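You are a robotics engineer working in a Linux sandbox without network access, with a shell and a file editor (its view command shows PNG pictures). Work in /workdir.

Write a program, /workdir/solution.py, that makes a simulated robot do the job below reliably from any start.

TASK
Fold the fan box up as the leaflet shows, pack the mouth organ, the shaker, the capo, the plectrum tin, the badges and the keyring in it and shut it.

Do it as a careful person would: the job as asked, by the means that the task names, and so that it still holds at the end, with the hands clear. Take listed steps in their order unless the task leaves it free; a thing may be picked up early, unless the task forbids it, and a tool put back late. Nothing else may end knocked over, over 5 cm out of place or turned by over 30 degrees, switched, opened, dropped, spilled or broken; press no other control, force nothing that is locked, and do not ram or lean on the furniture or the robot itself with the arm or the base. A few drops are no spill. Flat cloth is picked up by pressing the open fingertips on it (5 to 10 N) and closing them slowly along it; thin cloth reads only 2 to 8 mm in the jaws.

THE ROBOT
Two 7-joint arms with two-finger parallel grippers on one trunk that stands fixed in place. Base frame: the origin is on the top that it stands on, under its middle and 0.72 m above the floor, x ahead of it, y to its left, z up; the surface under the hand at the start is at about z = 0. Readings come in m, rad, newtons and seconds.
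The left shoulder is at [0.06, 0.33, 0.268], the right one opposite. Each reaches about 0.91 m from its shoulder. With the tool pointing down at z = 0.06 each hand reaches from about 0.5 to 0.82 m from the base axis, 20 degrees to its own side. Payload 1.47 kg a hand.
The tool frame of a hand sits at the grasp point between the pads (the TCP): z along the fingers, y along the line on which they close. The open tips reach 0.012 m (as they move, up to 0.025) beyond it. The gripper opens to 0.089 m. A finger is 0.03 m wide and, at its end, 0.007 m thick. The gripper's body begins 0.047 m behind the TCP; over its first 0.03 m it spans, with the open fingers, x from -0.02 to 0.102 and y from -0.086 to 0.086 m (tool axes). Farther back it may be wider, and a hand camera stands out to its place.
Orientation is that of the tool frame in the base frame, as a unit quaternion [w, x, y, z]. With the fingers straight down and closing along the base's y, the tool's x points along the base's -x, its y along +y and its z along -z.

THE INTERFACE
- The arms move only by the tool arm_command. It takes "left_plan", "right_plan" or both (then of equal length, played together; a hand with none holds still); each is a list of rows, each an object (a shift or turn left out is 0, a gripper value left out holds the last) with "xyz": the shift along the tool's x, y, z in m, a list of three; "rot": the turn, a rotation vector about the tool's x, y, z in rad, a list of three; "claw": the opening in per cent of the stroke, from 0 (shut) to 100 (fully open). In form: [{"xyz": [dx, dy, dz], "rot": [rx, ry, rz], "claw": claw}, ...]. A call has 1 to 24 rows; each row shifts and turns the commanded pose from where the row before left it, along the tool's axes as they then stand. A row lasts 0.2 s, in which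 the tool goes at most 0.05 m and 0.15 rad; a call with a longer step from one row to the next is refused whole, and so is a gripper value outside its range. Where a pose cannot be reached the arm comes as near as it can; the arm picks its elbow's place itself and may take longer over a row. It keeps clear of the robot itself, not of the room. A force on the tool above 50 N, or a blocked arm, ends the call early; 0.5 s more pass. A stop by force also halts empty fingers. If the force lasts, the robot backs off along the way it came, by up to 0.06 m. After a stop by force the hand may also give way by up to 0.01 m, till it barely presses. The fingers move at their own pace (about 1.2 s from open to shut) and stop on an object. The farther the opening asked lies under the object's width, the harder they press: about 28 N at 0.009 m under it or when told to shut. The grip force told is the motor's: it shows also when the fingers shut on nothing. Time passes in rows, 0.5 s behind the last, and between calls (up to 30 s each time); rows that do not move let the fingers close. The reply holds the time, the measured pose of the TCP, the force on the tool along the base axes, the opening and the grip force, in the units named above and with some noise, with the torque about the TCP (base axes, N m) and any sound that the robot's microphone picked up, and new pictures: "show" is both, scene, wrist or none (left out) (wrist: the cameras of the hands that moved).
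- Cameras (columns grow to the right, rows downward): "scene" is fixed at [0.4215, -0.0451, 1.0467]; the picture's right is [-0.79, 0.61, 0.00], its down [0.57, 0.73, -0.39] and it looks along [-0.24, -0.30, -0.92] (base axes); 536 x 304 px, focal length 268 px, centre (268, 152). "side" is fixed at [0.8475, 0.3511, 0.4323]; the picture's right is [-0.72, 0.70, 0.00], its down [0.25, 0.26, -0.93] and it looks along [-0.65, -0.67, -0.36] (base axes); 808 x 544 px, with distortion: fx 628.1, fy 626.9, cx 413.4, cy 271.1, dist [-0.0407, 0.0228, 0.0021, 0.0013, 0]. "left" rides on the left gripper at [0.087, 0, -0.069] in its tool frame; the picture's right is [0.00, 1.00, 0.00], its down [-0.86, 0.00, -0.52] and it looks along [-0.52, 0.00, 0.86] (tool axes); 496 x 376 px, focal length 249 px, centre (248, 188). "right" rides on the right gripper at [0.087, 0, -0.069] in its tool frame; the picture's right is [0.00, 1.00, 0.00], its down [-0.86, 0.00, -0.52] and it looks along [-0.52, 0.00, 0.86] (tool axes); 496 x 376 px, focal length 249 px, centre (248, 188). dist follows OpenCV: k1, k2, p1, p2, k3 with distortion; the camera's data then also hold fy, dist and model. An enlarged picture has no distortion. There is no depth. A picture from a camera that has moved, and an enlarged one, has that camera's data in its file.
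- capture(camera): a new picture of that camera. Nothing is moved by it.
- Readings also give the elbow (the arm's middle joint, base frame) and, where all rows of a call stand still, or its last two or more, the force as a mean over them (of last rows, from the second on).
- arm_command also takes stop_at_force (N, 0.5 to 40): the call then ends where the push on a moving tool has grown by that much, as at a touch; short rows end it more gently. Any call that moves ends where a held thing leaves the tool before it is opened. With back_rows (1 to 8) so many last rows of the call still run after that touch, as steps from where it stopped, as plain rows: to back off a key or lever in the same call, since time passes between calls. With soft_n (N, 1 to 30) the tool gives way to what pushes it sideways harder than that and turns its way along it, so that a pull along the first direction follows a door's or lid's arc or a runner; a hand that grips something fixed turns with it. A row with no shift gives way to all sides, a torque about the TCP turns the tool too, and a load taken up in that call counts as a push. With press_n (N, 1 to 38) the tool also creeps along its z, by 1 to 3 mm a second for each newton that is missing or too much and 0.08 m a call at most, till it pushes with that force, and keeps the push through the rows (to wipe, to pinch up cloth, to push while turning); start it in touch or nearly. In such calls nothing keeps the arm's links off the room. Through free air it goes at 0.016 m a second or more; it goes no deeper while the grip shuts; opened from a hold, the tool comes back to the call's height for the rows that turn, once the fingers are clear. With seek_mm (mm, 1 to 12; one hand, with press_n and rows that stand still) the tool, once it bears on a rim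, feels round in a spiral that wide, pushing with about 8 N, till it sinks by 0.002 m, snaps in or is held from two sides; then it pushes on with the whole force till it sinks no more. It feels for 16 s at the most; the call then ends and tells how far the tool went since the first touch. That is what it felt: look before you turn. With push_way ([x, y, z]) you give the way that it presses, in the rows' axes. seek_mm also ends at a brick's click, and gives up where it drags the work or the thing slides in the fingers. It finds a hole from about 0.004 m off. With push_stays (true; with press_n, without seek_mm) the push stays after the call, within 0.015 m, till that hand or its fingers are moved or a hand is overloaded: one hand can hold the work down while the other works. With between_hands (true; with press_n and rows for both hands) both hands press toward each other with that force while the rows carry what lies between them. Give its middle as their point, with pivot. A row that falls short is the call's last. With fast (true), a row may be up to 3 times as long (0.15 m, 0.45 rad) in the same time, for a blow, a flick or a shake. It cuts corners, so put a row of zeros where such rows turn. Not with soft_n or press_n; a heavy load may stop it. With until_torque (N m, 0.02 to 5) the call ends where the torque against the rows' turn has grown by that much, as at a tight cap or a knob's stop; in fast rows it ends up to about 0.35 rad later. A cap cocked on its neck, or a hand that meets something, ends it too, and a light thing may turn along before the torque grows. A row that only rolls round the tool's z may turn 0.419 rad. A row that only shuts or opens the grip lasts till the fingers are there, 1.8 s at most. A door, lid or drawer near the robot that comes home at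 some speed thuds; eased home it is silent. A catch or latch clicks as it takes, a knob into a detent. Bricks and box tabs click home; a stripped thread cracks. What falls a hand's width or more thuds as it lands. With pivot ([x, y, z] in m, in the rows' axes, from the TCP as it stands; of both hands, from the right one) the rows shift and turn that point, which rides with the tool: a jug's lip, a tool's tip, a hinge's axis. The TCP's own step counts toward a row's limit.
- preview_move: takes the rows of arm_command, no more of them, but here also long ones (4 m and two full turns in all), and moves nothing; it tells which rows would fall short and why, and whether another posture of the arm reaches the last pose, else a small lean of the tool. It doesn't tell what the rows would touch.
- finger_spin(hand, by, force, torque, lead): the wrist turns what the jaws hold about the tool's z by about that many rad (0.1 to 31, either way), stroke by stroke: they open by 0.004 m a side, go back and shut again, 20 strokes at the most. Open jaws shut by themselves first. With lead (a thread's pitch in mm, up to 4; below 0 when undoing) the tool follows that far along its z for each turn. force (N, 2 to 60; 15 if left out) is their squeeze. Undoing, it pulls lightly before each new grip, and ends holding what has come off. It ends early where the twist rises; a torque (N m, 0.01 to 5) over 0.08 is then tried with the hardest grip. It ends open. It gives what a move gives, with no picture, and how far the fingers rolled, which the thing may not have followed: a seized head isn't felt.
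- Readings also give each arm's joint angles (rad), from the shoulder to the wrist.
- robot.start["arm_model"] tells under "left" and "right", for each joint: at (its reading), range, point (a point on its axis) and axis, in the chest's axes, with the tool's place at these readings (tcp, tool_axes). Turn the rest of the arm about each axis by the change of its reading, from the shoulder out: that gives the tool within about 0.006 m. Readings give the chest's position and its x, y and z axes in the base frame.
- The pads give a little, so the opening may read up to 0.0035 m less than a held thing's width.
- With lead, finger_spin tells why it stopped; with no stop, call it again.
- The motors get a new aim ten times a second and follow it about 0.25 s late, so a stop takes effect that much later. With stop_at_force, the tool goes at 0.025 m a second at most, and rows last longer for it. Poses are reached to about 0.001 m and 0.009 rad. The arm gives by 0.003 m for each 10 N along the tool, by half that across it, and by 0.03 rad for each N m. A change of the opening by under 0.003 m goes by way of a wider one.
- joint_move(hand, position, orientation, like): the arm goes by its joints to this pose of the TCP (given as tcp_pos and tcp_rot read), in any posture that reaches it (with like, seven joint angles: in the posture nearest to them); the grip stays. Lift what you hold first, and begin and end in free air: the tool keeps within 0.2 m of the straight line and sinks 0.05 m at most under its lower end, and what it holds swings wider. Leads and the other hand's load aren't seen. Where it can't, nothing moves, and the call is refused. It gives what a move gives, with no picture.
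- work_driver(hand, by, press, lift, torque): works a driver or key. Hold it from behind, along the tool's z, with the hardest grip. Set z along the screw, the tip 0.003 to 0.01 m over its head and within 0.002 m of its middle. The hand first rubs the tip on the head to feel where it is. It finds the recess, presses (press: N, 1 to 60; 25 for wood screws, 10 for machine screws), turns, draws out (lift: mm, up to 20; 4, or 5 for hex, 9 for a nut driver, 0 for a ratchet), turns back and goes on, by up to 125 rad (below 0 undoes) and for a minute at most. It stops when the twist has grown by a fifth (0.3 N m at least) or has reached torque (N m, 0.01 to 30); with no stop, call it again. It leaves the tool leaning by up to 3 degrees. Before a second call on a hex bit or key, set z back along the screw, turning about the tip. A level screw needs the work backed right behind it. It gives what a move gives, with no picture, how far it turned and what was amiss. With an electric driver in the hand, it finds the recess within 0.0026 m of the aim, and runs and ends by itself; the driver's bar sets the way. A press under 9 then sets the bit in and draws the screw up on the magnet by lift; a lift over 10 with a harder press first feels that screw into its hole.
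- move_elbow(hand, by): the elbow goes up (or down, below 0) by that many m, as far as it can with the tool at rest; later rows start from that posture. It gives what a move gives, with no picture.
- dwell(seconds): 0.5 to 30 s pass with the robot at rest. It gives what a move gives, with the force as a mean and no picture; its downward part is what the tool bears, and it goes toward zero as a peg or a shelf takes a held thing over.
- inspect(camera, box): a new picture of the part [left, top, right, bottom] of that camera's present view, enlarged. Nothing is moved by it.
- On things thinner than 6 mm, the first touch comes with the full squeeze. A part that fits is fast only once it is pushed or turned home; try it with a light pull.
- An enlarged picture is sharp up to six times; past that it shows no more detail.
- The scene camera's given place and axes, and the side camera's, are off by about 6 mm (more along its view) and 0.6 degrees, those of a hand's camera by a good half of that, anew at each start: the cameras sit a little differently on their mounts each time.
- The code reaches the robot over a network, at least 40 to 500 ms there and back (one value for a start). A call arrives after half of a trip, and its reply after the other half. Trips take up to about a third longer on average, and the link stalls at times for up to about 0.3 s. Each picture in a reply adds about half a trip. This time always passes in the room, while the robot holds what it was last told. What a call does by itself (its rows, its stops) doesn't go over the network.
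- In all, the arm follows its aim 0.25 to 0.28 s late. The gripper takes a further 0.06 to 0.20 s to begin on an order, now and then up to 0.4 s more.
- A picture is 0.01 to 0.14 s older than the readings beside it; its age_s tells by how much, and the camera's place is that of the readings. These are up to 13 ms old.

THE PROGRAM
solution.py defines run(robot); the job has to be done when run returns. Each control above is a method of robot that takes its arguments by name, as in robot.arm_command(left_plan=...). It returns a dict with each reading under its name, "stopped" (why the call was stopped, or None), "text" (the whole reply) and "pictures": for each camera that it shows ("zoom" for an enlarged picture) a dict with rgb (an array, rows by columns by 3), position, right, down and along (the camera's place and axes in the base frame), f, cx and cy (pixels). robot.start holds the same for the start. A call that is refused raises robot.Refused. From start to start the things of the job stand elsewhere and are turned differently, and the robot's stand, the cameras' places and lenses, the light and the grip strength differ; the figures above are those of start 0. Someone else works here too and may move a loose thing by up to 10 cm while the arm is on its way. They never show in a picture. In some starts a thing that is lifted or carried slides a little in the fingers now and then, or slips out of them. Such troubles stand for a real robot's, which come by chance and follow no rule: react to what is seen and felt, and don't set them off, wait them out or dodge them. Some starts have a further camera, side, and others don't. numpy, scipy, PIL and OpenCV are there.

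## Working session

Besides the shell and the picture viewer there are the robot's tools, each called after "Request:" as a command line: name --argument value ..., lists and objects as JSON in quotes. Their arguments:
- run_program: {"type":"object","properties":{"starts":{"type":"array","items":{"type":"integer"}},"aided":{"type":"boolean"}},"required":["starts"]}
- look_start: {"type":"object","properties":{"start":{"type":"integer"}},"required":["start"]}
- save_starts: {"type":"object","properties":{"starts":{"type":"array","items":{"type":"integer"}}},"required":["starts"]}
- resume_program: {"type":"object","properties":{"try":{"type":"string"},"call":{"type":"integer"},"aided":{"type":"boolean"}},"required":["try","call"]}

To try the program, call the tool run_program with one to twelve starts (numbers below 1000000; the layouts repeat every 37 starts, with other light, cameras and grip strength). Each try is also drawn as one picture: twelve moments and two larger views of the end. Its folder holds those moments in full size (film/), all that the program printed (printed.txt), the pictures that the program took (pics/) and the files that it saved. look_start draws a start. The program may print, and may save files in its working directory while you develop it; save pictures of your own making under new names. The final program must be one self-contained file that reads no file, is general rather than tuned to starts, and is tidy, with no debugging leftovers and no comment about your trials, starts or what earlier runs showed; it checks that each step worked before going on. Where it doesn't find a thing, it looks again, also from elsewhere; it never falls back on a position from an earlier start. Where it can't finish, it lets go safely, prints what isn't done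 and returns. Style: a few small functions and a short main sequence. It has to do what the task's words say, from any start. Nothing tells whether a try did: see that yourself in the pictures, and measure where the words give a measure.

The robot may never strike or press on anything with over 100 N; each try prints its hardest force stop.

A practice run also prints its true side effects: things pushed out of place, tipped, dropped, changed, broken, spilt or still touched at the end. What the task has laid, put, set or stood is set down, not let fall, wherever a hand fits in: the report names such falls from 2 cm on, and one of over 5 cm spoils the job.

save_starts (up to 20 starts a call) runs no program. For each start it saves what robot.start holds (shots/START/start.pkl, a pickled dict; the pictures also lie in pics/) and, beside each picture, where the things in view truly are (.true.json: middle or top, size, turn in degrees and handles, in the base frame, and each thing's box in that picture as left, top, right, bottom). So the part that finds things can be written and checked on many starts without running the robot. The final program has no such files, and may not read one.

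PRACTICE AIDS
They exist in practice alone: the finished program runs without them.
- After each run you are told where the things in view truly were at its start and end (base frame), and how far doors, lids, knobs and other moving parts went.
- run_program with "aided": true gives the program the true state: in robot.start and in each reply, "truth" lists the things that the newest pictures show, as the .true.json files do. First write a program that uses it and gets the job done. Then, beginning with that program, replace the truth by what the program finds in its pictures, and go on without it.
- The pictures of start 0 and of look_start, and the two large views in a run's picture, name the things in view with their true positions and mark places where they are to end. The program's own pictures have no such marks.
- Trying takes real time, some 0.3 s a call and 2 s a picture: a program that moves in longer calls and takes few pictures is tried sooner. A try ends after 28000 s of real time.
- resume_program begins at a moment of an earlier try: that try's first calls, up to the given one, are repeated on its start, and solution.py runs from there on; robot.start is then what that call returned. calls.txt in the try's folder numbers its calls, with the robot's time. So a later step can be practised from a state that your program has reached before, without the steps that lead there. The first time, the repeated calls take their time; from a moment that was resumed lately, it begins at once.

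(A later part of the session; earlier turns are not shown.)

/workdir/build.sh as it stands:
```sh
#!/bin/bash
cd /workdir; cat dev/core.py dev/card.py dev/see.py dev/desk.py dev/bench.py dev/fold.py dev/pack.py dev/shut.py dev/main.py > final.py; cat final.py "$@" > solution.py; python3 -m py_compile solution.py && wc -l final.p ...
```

View /tmp/m.png

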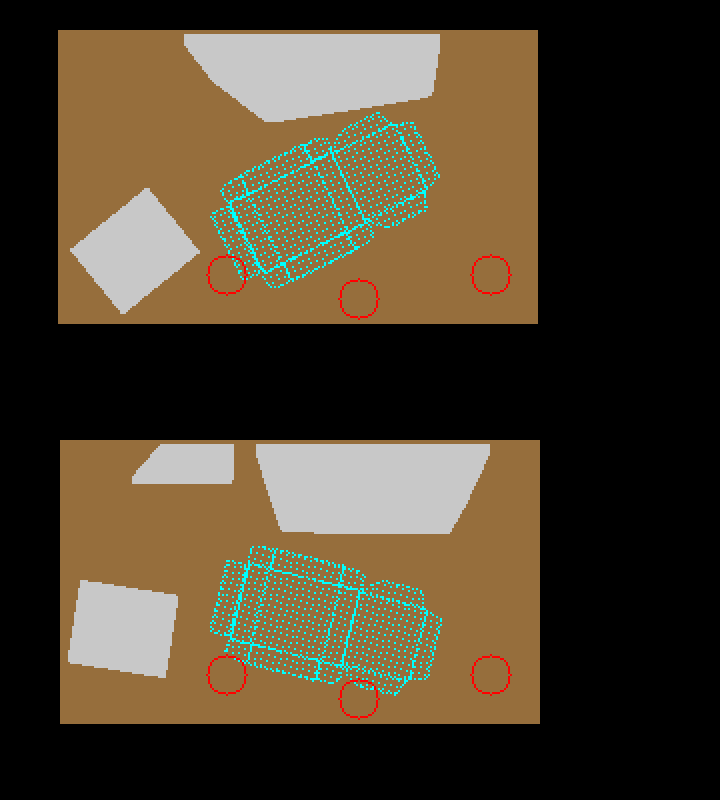

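```bash
cd /workdir && (OMP_NUM_THREADS=1 timeout 400 python3 dev/t_seq.py 4 18 2 > /tmp/s1.txt 2>&1 &  OMP_NUM_THREADS=1 timeout 400 python3 dev/t_seq.py 15 11 8 > /tmp/s2.txt 2>&1; wait); cat /tmp/s1.txt /tmp/s2.txt | sed 's/right/r/g; s/left/l/g'; ./build.sh dev/trace.py
```

```text
start 4 (0.216, 0.154, -154) | 
   (0.015) SLIDE (0.260, -0.080, -154) 8s | l side 0.030 | 
   (0.007) SLIDE (0.300, -0.040, -164) 9s | r side 0.016 | r front ear 0.029 | l front ear 0.017 | r back ear 0.030 | 
   (0.002) SLIDE (0.300, -0.040, -184) 1s | l back ear 0.029 | front wall 0.031 | inner wall 0.038 | r side 0.051 | l side 0.033 | tabs 0.023 | l back ear 0.038 | r back ear 0.023 | l wing 0.019 | 
   (-0.005) SLIDE (0.340, 0.000, -184) 3s | r wing 0.022 | flap 0.029 | back wall 0.020 | 
   (-0.011) SLIDE (0.300, 0.000, -184) 6s | mouth organ 0.021 | shaker 0.031 | capo 0.021 | plectrum tin 0.040 | 
   (0.015) SLIDE (0.300, 0.000, -214) 14s | badges 0.026 | 
   (-0.016) SLIDE (0.280, 0.080, -214) 20s | keyring 0.021 | 
   (-0.096) SLIDE (0.320, -0.080, -204) 3s | lid 0.017 
   slides 8 time 72
start 18 (0.161, -0.131, 7) | 
   (0.003) SLIDE (0.280, -0.120, 7) 4s | r side 0.027 | l side 0.024 | r front ear 0.035 | 
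   (0.009) SLIDE (0.300, -0.040, -3) 2s | l front ear 0.034 | r back ear 0.066 | l back ear 0.029 | front wall 0.036 | inner wall 0.072 | r side 0.098 | l side 0.051 | tabs 0.021 | l back ear 0.041 | r back ear 0.038 | r wing 0.019 | 
   (0.015) SLIDE (0.260, -0.080, -3) 18s | l wing 0.028 | flap 0.016 | 
   (-0.005) SLIDE (0.300, 0.040, -3) 2s | back wall 0.021 | mouth organ 0.020 | shaker 0.057 | capo 0.035 | plectrum tin 0.060 | badges 0.040 | keyring 0.060 | lid 0.016 
   slides 4 time 32
start 2 (0.267, 0.190, 11) | r side 0.019 | 
   (-0.000) SLIDE (0.360, 0.080, 11) 1s | l side 0.044 | r front ear 0.058 | l front ear 0.048 | l back ear 0.056 | 
   (-1.000) SLIDE (0.320, 0.120, 11) 1s | r back ear 0.040 | front wall 0.028 | inner wall 0.045 | l side 0.083 | r side 0.078 | tabs 0.020 | r back ear 0.039 | 
   (0.011) SLIDE (0.360, 0.000, 1) 8s | l back ear 0.041 | l wing 0.025 | r wing 0.019 | flap 0.029 | back wall 0.022 | mouth organ 0.045 | shaker 0.057 | capo 0.054 | plectrum tin 0.062 | badges 0.019 | keyring 0.022 | 
   (0.008) SLIDE (0.360, 0.040, -9) 1s | lid 0.022 
   slides 4 time 16
start 15 (0.066, 0.158, 177) | 
   (0.012) SLIDE (0.280, -0.120, 177) 12s | l side 0.021 | r side 0.018 | l front ear 0.054 | r front ear 0.035 | l back ear 0.034 | 
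   (0.008) SLIDE (0.380, -0.040, 177) 0s | r back ear 0.021 | front wall 0.027 | inner wall 0.032 | r side 0.080 | 
   (-0.005) SLIDE (0.340, 0.000, 167) 1s | l side 0.027 | tabs 0.028 | l back ear 0.035 | r back ear 0.034 | l wing 0.016 | 
   (0.008) SLIDE (0.340, 0.000, 187) 10s | r wing 0.024 | flap 0.033 | back wall 0.019 | mouth organ 0.039 | shaker 0.055 | capo 0.040 | plectrum tin 0.061 | badges 0.018 | keyring 0.039 | lid 0.022 
   slides 4 time 31
start 11 (0.256, 0.014, 9) | 
   (-0.004) SLIDE (0.320, 0.000, 9) 1s | r side 0.030 | l side 0.027 | l front ear 0.056 | r front ear 0.053 | l back ear 0.015 | 
   (-1.000) SLIDE (0.320, 0.040, -1) 1s | r back ear 0.062 | front wall 0.028 | inner wall 0.038 | r side 0.097 | l side 0.073 | tabs 0.034 | r back ear 0.038 | l back ear 0.033 | 
   (0.009) SLIDE (0.340, -0.160, -1) 1s | r wing 0.023 | l wing 0.023 | flap 0.034 | 
   (-0.006) SLIDE (0.340, 0.000, -1) 1s | back wall 0.020 | mouth organ 0.034 | shaker 0.032 | capo 0.026 | plectrum tin 0.060 | badges 0.040 | keyring 0.053 | lid 0.016 
   slides 4 time 11
start 8 (0.159, 0.135, -7) | 
   (0.009) SLIDE (0.260, 0.120, -7) 3s | r side 0.026 | l side 0.016 | r front ear 0.063 | 
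   (0.003) SLIDE (0.360, 0.120, -7) 1s | l front ear 0.063 | l back ear 0.047 | r back ear 0.039 | 
   (-0.003) SLIDE (0.340, 0.120, -27) 1s | front wall 0.027 | inner wall 0.041 | r side 0.089 | l side 0.062 | 
   (-0.059) SLIDE (0.360, 0.080, 3) 4s | tabs 0.029 | r back ear 0.035 | l back ear 0.033 | 
   (-0.005) SLIDE (0.340, 0.000, -7) 9s | l wing 0.023 | r wing 0.016 | flap 0.035 | back wall 0.019 | 
   (0.015) SLIDE (0.360, 0.080, -7) 2s | mouth organ 0.035 | shaker 0.040 | capo 0.028 | plectrum tin 0.047 | badges 0.035 | keyring 0.039 | lid 0.022 
   slides 6 time 28
1559 final.py
```

Request:
run_program --starts '[0,1,2,6,8,11,15,4]' --aided true

```text
start 0: the program ran to its end; ended at 1569 s after 780 calls; force stops 1, the hardest at 54 N; side effects: none; picture: runs/061_start0/film.png
truly, at the start (base frame, m): fan box middle [0.315, -0.147, 0.002], turned 61.0 degrees; mouth organ middle [0.172, -0.589, 0.019], turned -21.0 degrees; fan box inside top [0.313, -0.146, 0.003], turned 61.0 degrees; shaker middle [0.235, -0.442, 0.018], turned -20.0 degrees; capo middle [0.204, -0.515, 0.017], turned -25.0 degrees; plectrum tin middle [0.274, -0.632, 0.016], turned -26.0 degrees; badges middle [0.336, -0.485, 0.017], turned -23.0 degrees; keyring middle [0.305, -0.558, 0.018], turned -19.0 degrees; lead tester power switch middle [0.025, -0.928, 0.122], turned to -0.0 degrees (shut 0.0, open 50.0); fan box right side middle [0.374, -0.04, 0.002], turned to 0.0 degrees (shut 90.0, open 0.0); fan box right front ear middle [0.477, -0.097, 0.002], turned to -0.0 degrees (shut 90.0, open 0.0); fan box right back ear middle [0.272, 0.017, 0.002], turned to 0.0 degrees (shut 90.0, open 0.0); fan box front wall middle [0.417, -0.204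, 0.002], turned to -0.0 degrees (shut 90.0, open 0.0); fan box wall top middle [0.443, -0.218, 0.002], turned to -0.0 degrees (shut 90.0, open 0.0); fan box back wall middle [0.212, -0.09, 0.002], turned to -0.0 degrees (shut 90.0, open 0.0); fan box inner wall middle [0.468, -0.231, 0.002], turned to 0.0 degrees (shut 90.0, open 0.0)
truly, at the end (base frame, m): fan box middle [0.36, -0.002, 0.002], turned 11.0 degrees; mouth organ middle [0.301, 0.016, 0.014], turned 101.0 degrees; fan box inside top [0.36, 0.0, 0.003], turned 11.0 degrees; shaker middle [0.367, -0.038, 0.013], turned 102.0 degrees; capo middle [0.35, 0.039, 0.012], turned -79.0 degrees; plectrum tin middle [0.416, -0.032, 0.011], turned 11.0 degrees; badges middle [0.401, 0.037, 0.012], turned 33.0 degrees; keyring middle [0.316, -0.062, 0.013], turned 101.0 degrees; fan box wall top middle [0.377, -0.089, 0.053], turned to 81.4 degrees (shut 90.0, open 0.0); fan box lid middle [0.359, 0.005, 0.053], turned to 92.2 degrees (shut 90.0, open 0.0); fan box lid flap middle [0.376, -0.081, 0.032], turned to 87.4 degrees (shut 90.0, open 0.0); fan box inner wall middle [0.377, -0.085, 0.028], turned to 97.8 degrees (shut 90.0, open 0.0); fan box front wall middle [0.378, -0.092, 0.027], turned to 89.5 degrees (shut 90.0, open 0.0); fan box left front ear middle [0.311, -0.102, 0.027], turned to 89.6 degrees (shut 90.0, open 0.0); fan box left lid wing middle [0.273, -0.015, 0.033], turned to 100.7 degrees (shut 90.0, open 0.0); fan box back wall middle [0.343, 0.089, 0.027], turned to 87.6 degrees (shut 90.0, open 0.0)
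truly, parts that move: lead tester power switch turns from 0 (shut) to 50 (open) degrees: -0 at the start, -0 to -0 on the way, -0 at the end; fan box right side turns from 90 (shut) to 0 (open) degrees: 0 at the start, 0 to 161.4 on the way, 89.9 at the end; fan box right front ear turns from 90 (shut) to 0 (open) degrees: -0 at the start, -78.8 to 163 on the way, 89.6 at the end; fan box right back ear turns from 90 (shut) to 0 (open) degrees: 0 at the start, -78.9 to 164.1 on the way, 89.5 at the end; fan box front wall turns from 90 (shut) to 0 (open) degrees: -0 at the start, -1.2 to 90.6 on the way, 89.5 at the end; fan box wall top turns from 90 (shut) to 0 (open) degrees: -0 at the start, -0 to 98.6 on the way, 81.4 at the end; fan box back wall turns from 90 (shut) to 0 (open) degrees: -0 at the start, -0.2 to 90.5 on the way, 87.6 at the end; fan box inner wall turns from 90 (shut) to 0 (open) degrees: 0 at the start, -1.6 to 111 on the way, 97.8 at the end
t 716 n354 TROUBLE the right hand was stopped (stopped in row 3 (right hand): the force on the tool passed its limit at 54 N (the readings are from af
t1343 n673 TROUBLE the right hand was stopped (stopped in row 21 (right hand): the held thing left the tool; the commanded pose is now the measured on
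t1569 n780 END real 1636

start 1: the program ran to its end; ended at 1507 s after 822 calls; force stops 0; side effects: none; picture: runs/061_start1/film.png
truly, at the start (base frame, m): fan box middle [0.26, 0.195, 0.002], turned 38.0 degrees; mouth organ middle [0.286, -0.175, 0.019], turned -155.0 degrees; fan box inside top [0.259, 0.197, 0.003], turned 38.0 degrees; shaker middle [0.348, -0.323, 0.018], turned -154.0 degrees; capo middle [0.317, -0.249, 0.017], turned -159.0 degrees; plectrum tin middle [0.185, -0.218, 0.016], turned -160.0 degrees; badges middle [0.247, -0.365, 0.017], turned -157.0 degrees; keyring middle [0.216, -0.292, 0.018], turned -153.0 degrees; fan box inner wall middle [0.368, 0.058, 0.002], turned to 0.0 degrees (shut 90.0, open 0.0); fan box wall top middle [0.35, 0.081, 0.002], turned to -0.0 degrees (shut 90.0, open 0.0); fan box right front ear middle [0.428, 0.179, 0.002], turned to -0.0 degrees (shut 90.0, open 0.0); gift board middle [0.276, -0.266, 0.004], turned -157.0 degrees; fan box front wall middle [0.332, 0.103, 0.002], turned to -0.0 degrees (shut 90.0, open 0.0); fan box left front ear middle [0.237, 0.027, 0.002], turned to -0.0 degrees (shut 90.0, open 0.0); fan box right side middle [0.355, 0.271, 0.002], turned to 0.0 degrees (shut 90.0, open 0.0)
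truly, at the end (base frame, m): fan box middle [0.36, 0.039, 0.002], turned -47.0 degrees; mouth organ middle [0.344, 0.101, 0.014], turned -137.0 degrees; fan box inside top [0.361, 0.041, 0.003], turned -47.0 degrees; shaker middle [0.331, 0.015, 0.013], turned -136.0 degrees; capo middle [0.317, -0.249, 0.017], turned -159.0 degrees; plectrum tin middle [0.185, -0.218, 0.016], turned -160.0 degrees; badges middle [0.247, -0.365, 0.017], turned -157.0 degrees; keyring middle [0.216, -0.292, 0.018], turned -153.0 degrees; gift board middle [0.276, -0.266, 0.004], turned -157.0 degrees; fan box right front ear middle [0.342, -0.07, 0.027], turned to 89.6 degrees (shut 90.0, open 0.0); fan box wall top middle [0.296, -0.021, 0.053], turned to 82.0 degrees (shut 90.0, open 0.0); fan box front wall middle [0.293, -0.024, 0.027], turned to 89.5 degrees (shut 90.0, open 0.0); fan box inner wall middle [0.299, -0.019, 0.028], turned to 97.1 degrees (shut 90.0, open 0.0); fan box right side middle [0.426, -0.031, 0.027], turned to 90.0 degrees (shut 90.0, open 0.0); fan box left front ear middle [0.25, 0.028, 0.027], turned to 89.6 degrees (shut 90.0, open 0.0); fan box right back ear middle [0.472, 0.052, 0.027], turned to 87.2 degrees (shut 90.0, open 0.0)
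truly, parts that move: fan box inner wall turns from 90 (shut) to 0 (open) degrees: 0 at the start, -1.6 to 110 on the way, 97.1 at the end; fan box wall top turns from 90 (shut) to 0 (open) degrees: -0 at the start, -0 to 97.6 on the way, 82 at the end; fan box right front ear turns from 90 (shut) to 0 (open) degrees: -0 at the start, -78.9 to 161.1 on the way, 89.6 at the end; fan box front wall turns from 90 (shut) to 0 (open) degrees: -0 at the start, -0.8 to 90.6 on the way, 89.5 at the end; fan box left front ear turns from 90 (shut) to 0 (open) degrees: -0 at the start, -78.9 to 161.9 on the way, 89.6 at the end; fan box right side turns from 90 (shut) to 0 (open) degrees: 0 at the start, 0 to 161.3 on the way, 90 at the end; fan box right back ear turns from 90 (shut) to 0 (open) degrees: 0 at the start, -78.8 to 166.8 on the way, 87.2 at the end; fan box right lid wing turns from 90 (shut) to 0 (open) degrees: 0 at the start, 0 to 172 on the way, 100.5 at the end
t 390 n209 TROUBLE the left hand was stopped (stopped in row 12 (left hand): the force on the tool changed by as much as was asked; the commanded pose
t 432 n231 TROUBLE the left hand was stopped (stopped in row 12 (left hand): the force on the tool changed by as much as was asked; the commanded pose
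t 471 n253 TROUBLE the left hand was stopped (stopped in row 12 (left hand): the force on the tool changed by as much as was asked; the commanded pose
t 512 n276 TROUBLE the left hand was stopped (stopped in row 13 (left hand): the force on the tool changed by as much as was asked; the commanded pose
t1252 n697 TROUBLE the left hand was stopped (fell short)
t1429 n784 TROUBLE the capo has been moved
t1450 n794 TROUBLE the capo has been moved
t1467 n803 TROUBLE the capo has been moved
t1485 n812 TROUBLE the capo has been moved
t1505 n821 TROUBLE the capo has been moved
t1505 n821 TROUBLE the capo has been moved
Stopped, because the capo has been moved. Not done: capo, plectrum tin, badges, keyring, lid.
t1507 n822 END real 1663

start 2: the program ran to its end; ended at 1667 s after 807 calls; force stops 0; side effects: none; picture: runs/061_start2/film.png
truly, at the start (base frame, m): fan box middle [0.267, 0.189, 0.002], turned 11.0 degrees; mouth organ middle [0.315, -0.187, 0.019], turned 178.0 degrees; fan box inside top [0.266, 0.19, 0.003], turned 11.0 degrees; shaker middle [0.304, -0.346, 0.018], turned 179.0 degrees; capo middle [0.31, -0.267, 0.017], turned 174.0 degrees; plectrum tin middle [0.205, -0.179, 0.016], turned 173.0 degrees; badges middle [0.194, -0.339, 0.017], turned 176.0 degrees; keyring middle [0.2, -0.259, 0.018], turned -180.0 degrees; fan box inner wall middle [0.299, 0.017, 0.002], turned to 0.0 degrees (shut 90.0, open 0.0); fan box wall top middle [0.293, 0.045, 0.002], turned to -0.0 degrees (shut 90.0, open 0.0); fan box right front ear middle [0.408, 0.096, 0.002], turned to -0.0 degrees (shut 90.0, open 0.0); fan box front wall middle [0.288, 0.073, 0.002], turned to -0.0 degrees (shut 90.0, open 0.0); fan box left front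 ear middle [0.168, 0.051, 0.002], turned to -0.0 degrees (shut 90.0, open 0.0); gift board middle [0.265, -0.264, 0.004], turned 176.0 degrees; fan box right side middle [0.387, 0.211, 0.002], turned to 0.0 degrees (shut 90.0, open 0.0); fan box left side middle [0.147, 0.166, 0.002], turned to 0.0 degrees (shut 90.0, open 0.0)
truly, at the end (base frame, m): fan box middle [0.381, -0.005, 0.002], turned 21.0 degrees; mouth organ middle [0.321, 0.0, 0.014], turned 112.0 degrees; fan box inside top [0.38, -0.004, 0.003], turned 21.0 degrees; shaker middle [0.394, -0.039, 0.013], turned -69.0 degrees; capo middle [0.363, 0.032, 0.012], turned 112.0 degrees; plectrum tin middle [0.441, -0.018, 0.011], turned -158.0 degrees; badges middle [0.42, 0.043, 0.012], turned -27.0 degrees; keyring middle [0.215, -0.354, 0.018], turned 178.0 degrees; fan box lid flap middle [0.282, 0.246, 0.159], turned to 45.6 degrees (shut 90.0, open 0.0); fan box right lid wing middle [0.393, 0.206, 0.1], turned to 101.4 degrees (shut 90.0, open 0.0); fan box lid middle [0.307, 0.183, 0.083], turned to 9.4 degrees (shut 90.0, open 0.0); fan box wall top middle [0.413, -0.088, 0.053], turned to 80.9 degrees (shut 90.0, open 0.0); fan box left lid wing middle [0.228, 0.141, 0.1], turned to 100.5 degrees (shut 90.0, open 0.0); fan box inner wall middle [0.412, -0.084, 0.029], turned to 98.2 degrees (shut 90.0, open 0.0); fan box left front ear middle [0.35, -0.112, 0.028], turned to 89.6 degrees (shut 90.0, open 0.0); fan box front wall middle [0.414, -0.091, 0.027], turned to 89.5 degrees (shut 90.0, open 0.0)
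truly, parts that move: fan box inner wall turns from 90 (shut) to 0 (open) degrees: 0 at the start, -1.6 to 109.9 on the way, 98.2 at the end; fan box wall top turns from 90 (shut) to 0 (open) degrees: -0 at the start, -0 to 98.5 on the way, 80.9 at the end; fan box right front ear turns from 90 (shut) to 0 (open) degrees: -0 at the start, -78.9 to 164 on the way, 89.6 at the end; fan box front wall turns from 90 (shut) to 0 (open) degrees: -0 at the start, -1 to 90.6 on the way, 89.5 at the end; fan box left front ear turns from 90 (shut) to 0 (open) degrees: -0 at the start, -49.2 to 161.5 on the way, 89.6 at the end; fan box right side turns from 90 (shut) to 0 (open) degrees: 0 at the start, 0 to 161.5 on the way, 89.8 at the end; fan box left side turns from 90 (shut) to 0 (open) degrees: 0 at the start, 0 to 153 on the way, 88.7 at the end; fan box right lid wing turns from 90 (shut) to 0 (open) degrees: 0 at the start, 0 to 172 on the way, 101.4 at the end
t 370 n190 TROUBLE the left hand was stopped (stopped in row 12 (left hand): the force on the tool changed by as much as was asked; the commanded pose
t 456 n234 TROUBLE the left hand was stopped (stopped in row 13 (left hand): the force on the tool changed by as much as was asked; the commanded pose
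t 501 n257 TROUBLE the left hand was stopped (stopped in row 12 (left hand): the force on the tool changed by as much as was asked; the commanded pose
t 848 n436 TROUBLE the right hand has caught the card
t1480 n777 TROUBLE the fingers missed the keyring
t1488 n782 TROUBLE there is no place at which the arms have room for the keyring
t1514 n787 TROUBLE there is no place at which the arms have room for the keyring
t1541 n791 TROUBLE there is no place at which the arms have room for the keyring
t1572 n795 TROUBLE there is no place at which the arms have room for the keyring
t1603 n799 TROUBLE there is no place at which the arms have room for the keyring
t1634 n803 TROUBLE there is no place at which the arms have room for the keyring
t1667 n807 TROUBLE there is no place at which the arms have room for the keyring
t1667 n807 TROUBLE there is no place at which the arms have room for the keyring
Stopped, because there is no place at which the arms have room for the keyring. Not done: keyring, lid.
t1667 n807 END real 1858

start 6: the program ran to its end; ended at 1519 s after 781 calls; force stops 0; side effects: none; picture: runs/061_start6/film.png
truly, at the start (base frame, m): fan box middle [0.312, 0.184, 0.002], turned 51.0 degrees; mouth organ middle [0.229, -0.286, 0.019], turned -41.0 degrees; fan box inside top [0.311, 0.185, 0.003], turned 51.0 degrees; shaker middle [0.339, -0.169, 0.018], turned -40.0 degrees; capo middle [0.284, -0.228, 0.017], turned -45.0 degrees; plectrum tin middle [0.31, -0.361, 0.016], turned -46.0 degrees; badges middle [0.419, -0.244, 0.017], turned -43.0 degrees; keyring middle [0.364, -0.303, 0.018], turned -39.0 degrees; fan box left front ear middle [0.325, 0.015, 0.002], turned to -0.0 degrees (shut 90.0, open 0.0); fan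 box inner wall middle [0.447, 0.073, 0.002], turned to 0.0 degrees (shut 90.0, open 0.0); fan box wall top middle [0.425, 0.091, 0.002], turned to -0.0 degrees (shut 90.0, open 0.0); fan box front wall middle [0.403, 0.109, 0.002], turned to -0.0 degrees (shut 90.0, open 0.0); fan box left side middle [0.234, 0.09, 0.002], turned to 0.0 degrees (shut 90.0, open 0.0); gift board middle [0.317, -0.258, 0.004], turned -43.0 degrees; lead tester power switch middle [0.025, -0.578, 0.122], turned to -0.0 degrees (shut 0.0, open 50.0); fan box right front ear middle [0.48, 0.203, 0.002], turned to -0.0 degrees (shut 90.0, open 0.0)
truly, at the end (base frame, m): fan box middle [0.399, 0.033, 0.002], turned 19.0 degrees; mouth organ middle [0.336, 0.041, 0.014], turned -71.0 degrees; fan box inside top [0.399, 0.035, 0.003], turned 19.0 degrees; shaker middle [0.412, -0.002, 0.013], turned -70.0 degrees; capo middle [0.381, 0.071, 0.012], turned -71.0 degrees; plectrum tin middle [0.457, 0.01, 0.011], turned 19.0 degrees; badges middle [0.439, 0.076, 0.012], turned -25.0 degrees; keyring middle [0.363, -0.035, 0.013], turned -71.0 degrees; fan box wall top middle [0.428, -0.051, 0.053], turned to 81.7 degrees (shut 90.0, open 0.0); fan box lid middle [0.397, 0.04, 0.051], turned to 93.6 degrees (shut 90.0, open 0.0); fan box inner wall middle [0.427, -0.047, 0.028], turned to 97.4 degrees (shut 90.0, open 0.0); fan box lid flap middle [0.425, -0.043, 0.027], turned to 86.1 degrees (shut 90.0, open 0.0); fan box front wall middle [0.429, -0.054, 0.027], turned to 89.5 degrees (shut 90.0, open 0.0); fan box left front ear middle [0.364, -0.072, 0.027], turned to 89.6 degrees (shut 90.0, open 0.0); fan box left lid wing middle [0.314, 0.008, 0.031], turned to 100.3 degrees (shut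 90.0, open 0.0); fan box right front ear middle [0.492, -0.029, 0.027], turned to 89.6 degrees (shut 90.0, open 0.0)
truly, parts that move: fan box left front ear turns from 90 (shut) to 0 (open) degrees: -0 at the start, -78.9 to 164.1 on the way, 89.6 at the end; fan box inner wall turns from 90 (shut) to 0 (open) degrees: 0 at the start, -1.6 to 103.7 on the way, 97.4 at the end; fan box wall top turns from 90 (shut) to 0 (open) degrees: -0 at the start, -0 to 97.6 on the way, 81.7 at the end; fan box front wall turns from 90 (shut) to 0 (open) degrees: -0 at the start, -1 to 90.6 on the way, 89.5 at the end; fan box left side turns from 90 (shut) to 0 (open) degrees: 0 at the start, -0.1 to 161.5 on the way, 89.7 at the end; lead tester power switch turns from 0 (shut) to 50 (open) degrees: -0 at the start, -0 to -0 on the way, -0 at the end; fan box right front ear turns from 90 (shut) to 0 (open) degrees: -0 at the start, -78.8 to 156.8 on the way, 89.6 at the end; fan box right back ear turns from 90 (shut) to 0 (open) degrees: 0 at the start, -78.8 to 167.7 on the way, 89.5 at the end
t 340 n173 TROUBLE the right hand was stopped (stopped in row 13 (right hand): the force on the tool changed by as much as was asked; the commanded po
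t 426 n217 TROUBLE the right hand was stopped (stopped in row 12 (right hand): the force on the tool changed by as much as was asked; the commanded po
t 472 n240 TROUBLE the right hand was stopped (stopped in row 13 (right hand): the force on the tool changed by as much as was asked; the commanded po
t 599 n303 TROUBLE the left hand was stopped (stopped in row 13 (left hand): the force on the tool changed by as much as was asked; the commanded pose
t1519 n781 END real 1656

start 8: the program ran to its end; ended at 953 s after 446 calls; force stops 0; side effects: none; picture: runs/061_start8/film.png
truly, at the start (base frame, m): fan box middle [0.159, 0.137, 0.002], turned -7.0 degrees; mouth organ middle [0.244, -0.353, 0.019], turned 18.0 degrees; fan box inside top [0.159, 0.139, 0.003], turned -7.0 degrees; shaker middle [0.199, -0.2, 0.018], turned 19.0 degrees; capo middle [0.222, -0.277, 0.017], turned 14.0 degrees; plectrum tin middle [0.35, -0.323, 0.016], turned 13.0 degrees; badges middle [0.305, -0.169, 0.017], turned 16.0 degrees; keyring middle [0.327, -0.246, 0.018], turned 20.0 degrees; fan box right front ear middle [0.266, 0.006, 0.002], turned to -0.0 degrees (shut 90.0, open 0.0); fan box right side middle [0.28, 0.122, 0.002], turned to 0.0 degrees (shut 90.0, open 0.0); gift board middle [0.265, -0.264, 0.004], turned 16.0 degrees; fan box inner wall middle [0.138, -0.036, 0.002], turned to 0.0 degrees (shut 90.0, open 0.0); fan box wall top middle [0.141, -0.008, 0.002], turned to -0.0 degrees (shut 90.0, open 0.0); fan box front wall middle [0.145, 0.021, 0.002], turned to -0.0 degrees (shut 90.0, open 0.0); fan box right back ear middle [0.294, 0.238, 0.002], turned to 0.0 degrees (shut 90.0, open 0.0)
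truly, at the end (base frame, m): fan box middle [0.739, 0.052, -0.669], turned 130.0 degrees; mouth organ middle [0.244, -0.353, 0.019], turned 18.0 degrees; fan box inside top [0.74, 0.053, -0.67], turned 130.0 degrees; shaker middle [0.199, -0.2, 0.018], turned 19.0 degrees; capo middle [0.222, -0.277, 0.017], turned 14.0 degrees; plectrum tin middle [0.35, -0.323, 0.016], turned 13.0 degrees; badges middle [0.305, -0.169, 0.017], turned 16.0 degrees; keyring middle [0.327, -0.246, 0.018], turned 20.0 degrees; gift board middle [0.265, -0.264, 0.004], turned 16.0 degrees; lead tester power switch middle [-0.025, -0.578, 0.122], turned to -0.0 degrees (shut 0.0, open 50.0)
truly, parts that move: fan box right front ear turns from 90 (shut) to 0 (open) degrees: -0 at the start, -78.2 to 161.2 on the way, 82.4 at the end; fan box right side turns from 90 (shut) to 0 (open) degrees: 0 at the start, 0 to 161 on the way, 86 at the end; fan box inner wall turns from 90 (shut) to 0 (open) degrees: 0 at the start, 0 to 0 on the way, -0 at the end; fan box wall top turns from 90 (shut) to 0 (open) degrees: -0 at the start, -0 to 0.8 on the way, 0.8 at the end; fan box front wall turns from 90 (shut) to 0 (open) degrees: -0 at the start, -0.1 to 0.1 on the way, -0 at the end; fan box right back ear turns from 90 (shut) to 0 (open) degrees: 0 at the start, -78.1 to 162.8 on the way, 83.2 at the end; fan box right lid wing turns from 90 (shut) to 0 (open) degrees: 0 at the start, 0 to 0.1 on the way, 0.1 at the end; fan box lid flap turns from 90 (shut) to 0 (open) degrees: 0 at the start, 0 to 0 on the way, -0 at the end
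t 311 n159 TROUBLE the right hand was stopped (stopped in row 16 (right hand): the force on the tool changed by as much as was asked; the commanded po
t 348 n179 TROUBLE the right hand was stopped (stopped in row 17 (right hand): the force on the tool changed by as much as was asked; the commanded po
t 504 n264 TROUBLE the left hand was stopped (stopped in row 12 (left hand): the force on the tool changed by as much as was asked; the commanded pose
t 545 n287 TROUBLE the left hand was stopped (stopped in row 12 (left hand): the force on the tool changed by as much as was asked; the commanded pose
t 586 n310 TROUBLE the left hand was stopped (stopped in row 13 (left hand): the force on the tool changed by as much as was asked; the commanded pose
t 629 n334 TROUBLE the left hand was stopped (stopped in row 12 (left hand): the force on the tool changed by as much as was asked; the commanded pose
t 677 n356 TROUBLE the box is not to be seen
t 738 n374 TROUBLE the box is not to be seen
t 790 n392 TROUBLE the box is not to be seen
t 847 n410 TROUBLE the box is not to be seen
t 905 n428 TROUBLE the box is not to be seen
t 953 n446 TROUBLE the box is not to be seen
t 953 n446 TROUBLE the box is not to be seen
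Stopped, because the box is not to be seen. Not done: right back ear, left back ear, front wall, inner wall, right side, left side, tabs, right back ear, left back ear, right wing, left wing, flap, back wall, mouth organ, shaker, capo, plectrum tin, badges, keyring, lid.
t 953 n446 END real 1146

start 11: the program ran to its end; ended at 539 s after 297 calls; force stops 1, the hardest at 52 N; side effects: none; picture: runs/061_start11/film.png
truly, at the start (base frame, m): fan box middle [0.255, 0.014, 0.002], turned 9.0 degrees; mouth organ middle [0.225, -0.502, 0.019], turned -3.0 degrees; fan box inside top [0.254, 0.016, 0.003], turned 9.0 degrees; shaker middle [0.24, -0.343, 0.018], turned -2.0 degrees; capo middle [0.232, -0.422, 0.017], turned -7.0 degrees; plectrum tin middle [0.334, -0.512, 0.016], turned -8.0 degrees; badges middle [0.349, -0.353, 0.017], turned -5.0 degrees; keyring middle [0.342, -0.433, 0.018], turned -1.0 degrees; lead tester power switch middle [-0.075, -0.728, 0.122], turned to -0.0 degrees (shut 0.0, open 50.0); lead tester test button middle [-0.13, -0.8, 0.113], slid to -0.0 (shut 0.0, open 0.002); fan box right front ear middle [0.394, -0.082, 0.002], turned to -0.0 degrees (shut 90.0, open 0.0); fan box right side middle [0.375, 0.034, 0.002], turned to 0.0 degrees (shut 90.0, open 0.0); fan box right back ear middle [0.356, 0.149, 0.002], turned to 0.0 degrees (shut 90.0, open 0.0); fan box front wall middle [0.273, -0.102, 0.002], turned to -0.0 degrees (shut 90.0, open 0.0); fan box wall top middle [0.278, -0.13, 0.002], turned to -0.0 degrees (shut 90.0, open 0.0); fan box inner wall middle [0.283, -0.158, 0.002], turned to 0.0 degrees (shut 90.0, open 0.0)
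truly, at the end (base frame, m): fan box middle [0.304, 0.002, 0.002], turned 10.0 degrees; mouth organ middle [0.225, -0.502, 0.019], turned -3.0 degrees; fan box inside top [0.304, 0.003, 0.003], turned 10.0 degrees; shaker middle [0.24, -0.343, 0.018], turned -2.0 degrees; capo middle [0.232, -0.422, 0.017], turned -7.0 degrees; plectrum tin middle [0.334, -0.512, 0.016], turned -8.0 degrees; badges middle [0.349, -0.353, 0.017], turned -5.0 degrees; keyring middle [0.342, -0.433, 0.018], turned -1.0 degrees; fan box back wall middle [0.284, 0.117, 0.002], turned to 0.0 degrees (shut 90.0, open 0.0); fan box right side middle [0.424, 0.022, 0.002], turned to 1.1 degrees (shut 90.0, open 0.0); fan box right back ear middle [0.405, 0.137, 0.002], turned to 0.1 degrees (shut 90.0, open 0.0); fan box front wall middle [0.324, -0.114, 0.002], turned to 0.1 degrees (shut 90.0, open 0.0); fan box left side middle [0.184, -0.019, 0.002], turned to 0.9 degrees (shut 90.0, open 0.0); fan box right front ear middle [0.444, -0.094, 0.002], turned to 0.0 degrees (shut 90.0, open 0.0); fan box left back ear middle [0.164, 0.096, 0.002], turned to 0.1 degrees (shut 90.0, open 0.0); fan box lid middle [0.265, 0.228, 0.002], turned to -0.0 degrees (shut 90.0, open 0.0)
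truly, parts that move: lead tester power switch turns from 0 (shut) to 50 (open) degrees: -0 at the start, -0 to -0 on the way, -0 at the end; lead tester test button slides from 0 (shut) to 2 (open) mm: -0 at the start, -0 to -0 on the way, -0 at the end; fan box right front ear turns from 90 (shut) to 0 (open) degrees: -0 at the start, -0 to -0 on the way, 0 at the end; fan box right side turns from 90 (shut) to 0 (open) degrees: 0 at the start, 0 to 5.2 on the way, 1.1 at the end; fan box right back ear turns from 90 (shut) to 0 (open) degrees: 0 at the start, 0 to 0.1 on the way, 0.1 at the end; fan box front wall turns from 90 (shut) to 0 (open) degrees: -0 at the start, -0 to 0.2 on the way, 0.1 at the end; fan box wall top turns from 90 (shut) to 0 (open) degrees: -0 at the start, -0 to -0 on the way, 0 at the end; fan box inner wall turns from 90 (shut) to 0 (open) degrees: 0 at the start, 0 to 0 on the way, 0 at the end
t 185 n 96 TROUBLE the pad slips off the edge of the card
t 270 n145 TROUBLE the left hand was stopped (stopped in row 3 (left hand): the force on the tool passed its limit at 52 N (the readings are from afte
t 402 n221 TROUBLE the pad slips off the edge of the card
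t 498 n275 TROUBLE the pad slips off the edge of the card
t 537 n292 TROUBLE joint_move was refused (it found no way there; nothing moved)
t 537 n292 TROUBLE joint_move was refused (it found no way there; nothing moved)
t 537 n292 TROUBLE joint_move was refused (it found no way there; nothing moved)
t 537 n292 TROUBLE joint_move was refused (it found no way there; nothing moved)
t 537 n292 TROUBLE joint_move was refused (it found no way there; nothing moved)
t 537 n292 TROUBLE joint_move was refused (it found no way there; nothing moved)
Stopped, because joint_move was refused (it found no way there; nothing moved). Not done: right side, left side, right front ear, left front ear, right back ear, left back ear, front wall, inner wall, right side, left side, tabs, right back ear, left back ear, right wing, left wing, flap, back wall, mouth organ, shaker, capo, plectrum tin, badges, keyring, lid.
t 537 n292 END real 576

start 15: the program ran to its end; ended at 1478 s after 760 calls; force stops 0; side effects: none; picture: runs/061_start15/film.png
truly, at the start (base frame, m): fan box middle [0.068, 0.158, 0.002], turned 177.0 degrees; mouth organ middle [0.25, 0.491, 0.019], turned 11.0 degrees; fan box inside top [0.067, 0.156, 0.003], turned 177.0 degrees; shaker middle [0.224, 0.649, 0.018], turned 12.0 degrees; capo middle [0.237, 0.57, 0.017], turned 7.0 degrees; plectrum tin middle [0.358, 0.509, 0.016], turned 6.0 degrees; badges middle [0.332, 0.667, 0.017], turned 9.0 degrees; keyring middle [0.345, 0.588, 0.018], turned 13.0 degrees; box leaflet middle [0.603, 0.017, 0.133], turned -89.0 degrees; gift board middle [0.281, 0.578, 0.004], turned 9.0 degrees; fan box left back ear middle [0.183, 0.035, 0.002], turned to 0.0 degrees (shut 90.0, open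 0.0); fan box left side middle [0.19, 0.151, 0.002], turned to 0.0 degrees (shut 90.0, open 0.0); fan box left lid wing middle [0.167, -0.081, 0.002], turned to 0.0 degrees (shut 90.0, open 0.0); lead tester power switch middle [0.426, 0.878, 0.122], turned to -0.0 degrees (shut 0.0, open 50.0); fan box left front ear middle [0.195, 0.269, 0.002], turned to -0.0 degrees (shut 90.0, open 0.0)
truly, at the end (base frame, m): fan box middle [0.342, 0.053, 0.002], turned -180.0 degrees; mouth organ middle [0.395, 0.018, 0.014], turned -89.0 degrees; fan box inside top [0.342, 0.051, 0.003], turned -180.0 degrees; shaker middle [0.342, 0.086, 0.013], turned -88.0 degrees; capo middle [0.343, 0.006, 0.012], turned -90.0 degrees; plectrum tin middle [0.289, 0.09, 0.011], turned 0.0 degrees; badges middle [0.294, 0.023, 0.012], turned -81.0 degrees; keyring middle [0.396, 0.104, 0.013], turned -90.0 degrees; fan box lid middle [0.342, 0.045, 0.059], turned to 88.5 degrees (shut 90.0, open 0.0); fan box wall top middle [0.342, 0.141, 0.053], turned to 82.8 degrees (shut 90.0, open 0.0); fan box lid flap middle [0.342, 0.133, 0.044], turned to 90.1 degrees (shut 90.0, open 0.0); fan box left lid wing middle [0.43, 0.05, 0.04], turned to 99.9 degrees (shut 90.0, open 0.0); fan box inner wall middle [0.342, 0.138, 0.028], turned to 96.4 degrees (shut 90.0, open 0.0); fan box front wall middle [0.342, 0.145, 0.027], turned to 89.5 degrees (shut 90.0, open 0.0); fan box right lid wing middle [0.254, 0.05, 0.04], turned to 101.1 degrees (shut 90.0, open 0.0); fan box left front ear middle [0.408, 0.141, 0.026], turned to 89.6 degrees (shut 90.0, open 0.0)
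truly, parts that move: fan box left back ear turns from 90 (shut) to 0 (open) degrees: 0 at the start, -78.9 to 163.9 on the way, 89.5 at the end; fan box left side turns from 90 (shut) to 0 (open) degrees: 0 at the start, 0 to 161.2 on the way, 91.4 at the end; fan box left lid wing turns from 90 (shut) to 0 (open) degrees: 0 at the start, 0 to 172 on the way, 99.9 at the end; lead tester power switch turns from 0 (shut) to 50 (open) degrees: -0 at the start, -0 to -0 on the way, -0 at the end; fan box left front ear turns from 90 (shut) to 0 (open) degrees: -0 at the start, -78.8 to 160.9 on the way, 89.6 at the end; fan box back wall turns from 90 (shut) to 0 (open) degrees: -0 at the start, -0.2 to 90.5 on the way, 87.2 at the end; fan box lid turns from 90 (shut) to 0 (open) degrees: 0 at the start, -0.2 to 88.5 on the way, 88.5 at the end; fan box front wall turns from 90 (shut) to 0 (open) degrees: -0 at the start, -1.5 to 90.6 on the way, 89.5 at the end
t 321 n156 TROUBLE the left hand was stopped (stopped in row 12 (left hand): the force on the tool changed by as much as was asked; the commanded pose
t 360 n177 TROUBLE the left hand was stopped (stopped in row 12 (left hand): the force on the tool changed by as much as was asked; the commanded pose
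t 583 n283 TROUBLE the right hand was stopped (stopped in row 3 (right hand): the force on the tool changed by as much as was asked; the commanded pos
t1478 n760 END real 1625

start 4: the program ran to its end; ended at 1056 s after 437 calls; force stops 0; side effects: none; picture: runs/061_start4/film.png
truly, at the start (base frame, m): fan box middle [0.215, 0.153, 0.002], turned -154.0 degrees; mouth organ middle [0.14, 0.469, 0.019], turned 42.0 degrees; fan box inside top [0.216, 0.151, 0.003], turned -154.0 degrees; shaker middle [0.038, 0.592, 0.018], turned 43.0 degrees; capo middle [0.089, 0.531, 0.017], turned 38.0 degrees; plectrum tin middle [0.225, 0.54, 0.016], turned 37.0 degrees; badges middle [0.122, 0.663, 0.017], turned 40.0 degrees; keyring middle [0.173, 0.601, 0.018], turned 44.0 degrees; box leaflet middle [0.56, 0.038, 0.133], turned -81.0 degrees; fan box left back ear middle [0.376, 0.102, 0.002], turned to 0.0 degrees (shut 90.0, open 0.0); fan box left lid wing middle [0.419, -0.006, 0.002], turned to 0.0 degrees (shut 90.0, open 0.0); fan box left side middle [0.325, 0.207, 0.002], turned to 0.0 degrees (shut 90.0, open 0.0); fan box lid middle [0.317, -0.053, 0.002], turned to 0.0 degrees (shut 90.0, open 0.0); fan box back wall middle [0.267, 0.048, 0.002], turned to -0.0 degrees (shut 90.0, open 0.0); fan box lid flap middle [0.364, -0.149, 0.002], turned to 0.0 degrees (shut 90.0, open 0.0); gift board middle [0.123, 0.56, 0.004], turned 40.0 degrees
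truly, at the end (base frame, m): fan box middle [0.366, -0.07, 0.002], turned -173.0 degrees; mouth organ middle [0.14, 0.469, 0.019], turned 42.0 degrees; fan box inside top [0.366, -0.072, 0.003], turned -173.0 degrees; capo middle [0.089, 0.531, 0.017], turned 38.0 degrees; plectrum tin middle [0.225, 0.54, 0.016], turned 37.0 degrees; badges middle [0.122, 0.663, 0.017], turned 40.0 degrees; keyring middle [0.173, 0.601, 0.018], turned 44.0 degrees; fan box right back ear middle [0.287, -0.197, 0.027], turned to 8.4 degrees (shut 90.0, open 0.0); fan box left front ear middle [0.422, 0.029, 0.028], turned to 85.3 degrees (shut 90.0, open 0.0); fan box right side middle [0.268, -0.082, 0.027], turned to 85.3 degrees (shut 90.0, open 0.0); fan box wall top middle [0.348, 0.075, 0.002], turned to 0.6 degrees (shut 90.0, open 0.0); fan box front wall middle [0.351, 0.046, 0.002], turned to 0.0 degrees (shut 90.0, open 0.0); fan box inner wall middle [0.344, 0.103, 0.002], turned to 0.0 degrees (shut 90.0, open 0.0); fan box right front ear middle [0.286, 0.012, 0.029], turned to 84.1 degrees (shut 90.0, open 0.0); box leaflet middle [0.56, 0.038, 0.133], turned -81.0 degrees; fan box back wall middle [0.381, -0.186, 0.002], turned to -0.0 degrees (shut 90.0, open 0.0)
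truly, parts that move: fan box left back ear turns from 90 (shut) to 0 (open) degrees: 0 at the start, -78.8 to 0.1 on the way, -41.9 at the end; fan box left lid wing turns from 90 (shut) to 0 (open) degrees: 0 at the start, 0 to 0.1 on the way, 0.1 at the end; fan box left side turns from 90 (shut) to 0 (open) degrees: 0 at the start, 0 to 161.4 on the way, 87.5 at the end; fan box lid turns from 90 (shut) to 0 (open) degrees: 0 at the start, -0.3 to 0.1 on the way, 0 at the end; fan box back wall turns from 90 (shut) to 0 (open) degrees: -0 at the start, -0.1 to 0.3 on the way, -0 at the end; fan box lid flap turns from 90 (shut) to 0 (open) degrees: 0 at the start, 0 to 0 on the way, 0 at the end; fan box left front ear turns from 90 (shut) to 0 (open) degrees: -0 at the start, -78.8 to 163.7 on the way, 85.3 at the end; fan box inner wall turns from 90 (shut) to 0 (open) degrees: 0 at the start, 0 to 0 on the way, 0 at the end
t 502 n200 TROUBLE the right hand was stopped (stopped in row 3 (right hand): the force on the tool changed by as much as was asked; the commanded pos
t 551 n221 TROUBLE the right hand was stopped (stopped in row 3 (right hand): the force on the tool changed by as much as was asked; the commanded pos
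t 604 n243 TROUBLE the right hand was stopped (stopped in row 3 (right hand): the force on the tool changed by as much as was asked; the commanded pos
t 658 n266 TROUBLE the right hand was stopped (stopped in row 3 (right hand): the force on the tool changed by as much as was asked; the commanded pos
t 703 n286 TROUBLE the right hand was stopped (stopped in row 3 (right hand): the force on the tool changed by as much as was asked; the commanded pos
t 753 n308 TROUBLE the right hand was stopped (stopped in row 3 (right hand): the force on the tool changed by as much as was asked; the commanded pos
t 799 n330 TROUBLE the right hand was stopped (stopped in row 3 (right hand): the force on the tool changed by as much as was asked; the commanded pos
t 850 n352 TROUBLE the right hand was stopped (stopped in row 3 (right hand): the force on the tool changed by as much as was asked; the commanded pos
t 905 n373 TROUBLE the right hand was stopped (stopped in row 3 (right hand): the force on the tool changed by as much as was asked; the commanded pos
t 997 n411 TROUBLE the right hand was stopped (stopped in row 13 (right hand): the force on the tool changed by as much as was asked; the commanded po
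t1052 n435 TROUBLE the right hand was stopped (stopped in row 11 (right hand): the force on the tool changed by as much as was asked; the commanded po
t1052 n435 TROUBLE the right hand was stopped (stopped in row 11 (right hand): the force on the tool changed by as much as was asked; the commanded po
Stopped, because the right hand was stopped (stopped in row 11 (right hand): the force on the tool changed by as much as was asked; the commanded pose now lies on the row's line, as far along as the tool got). Not done: right back ear, left back ear, front wall, inner wall, right side, left side, tabs, right back ear, left back ear, right wing, left wing, flap, back wall, mouth organ, shaker, capo, plectrum tin, badges, keyring, lid.
t1056 n437 END real 1119
```

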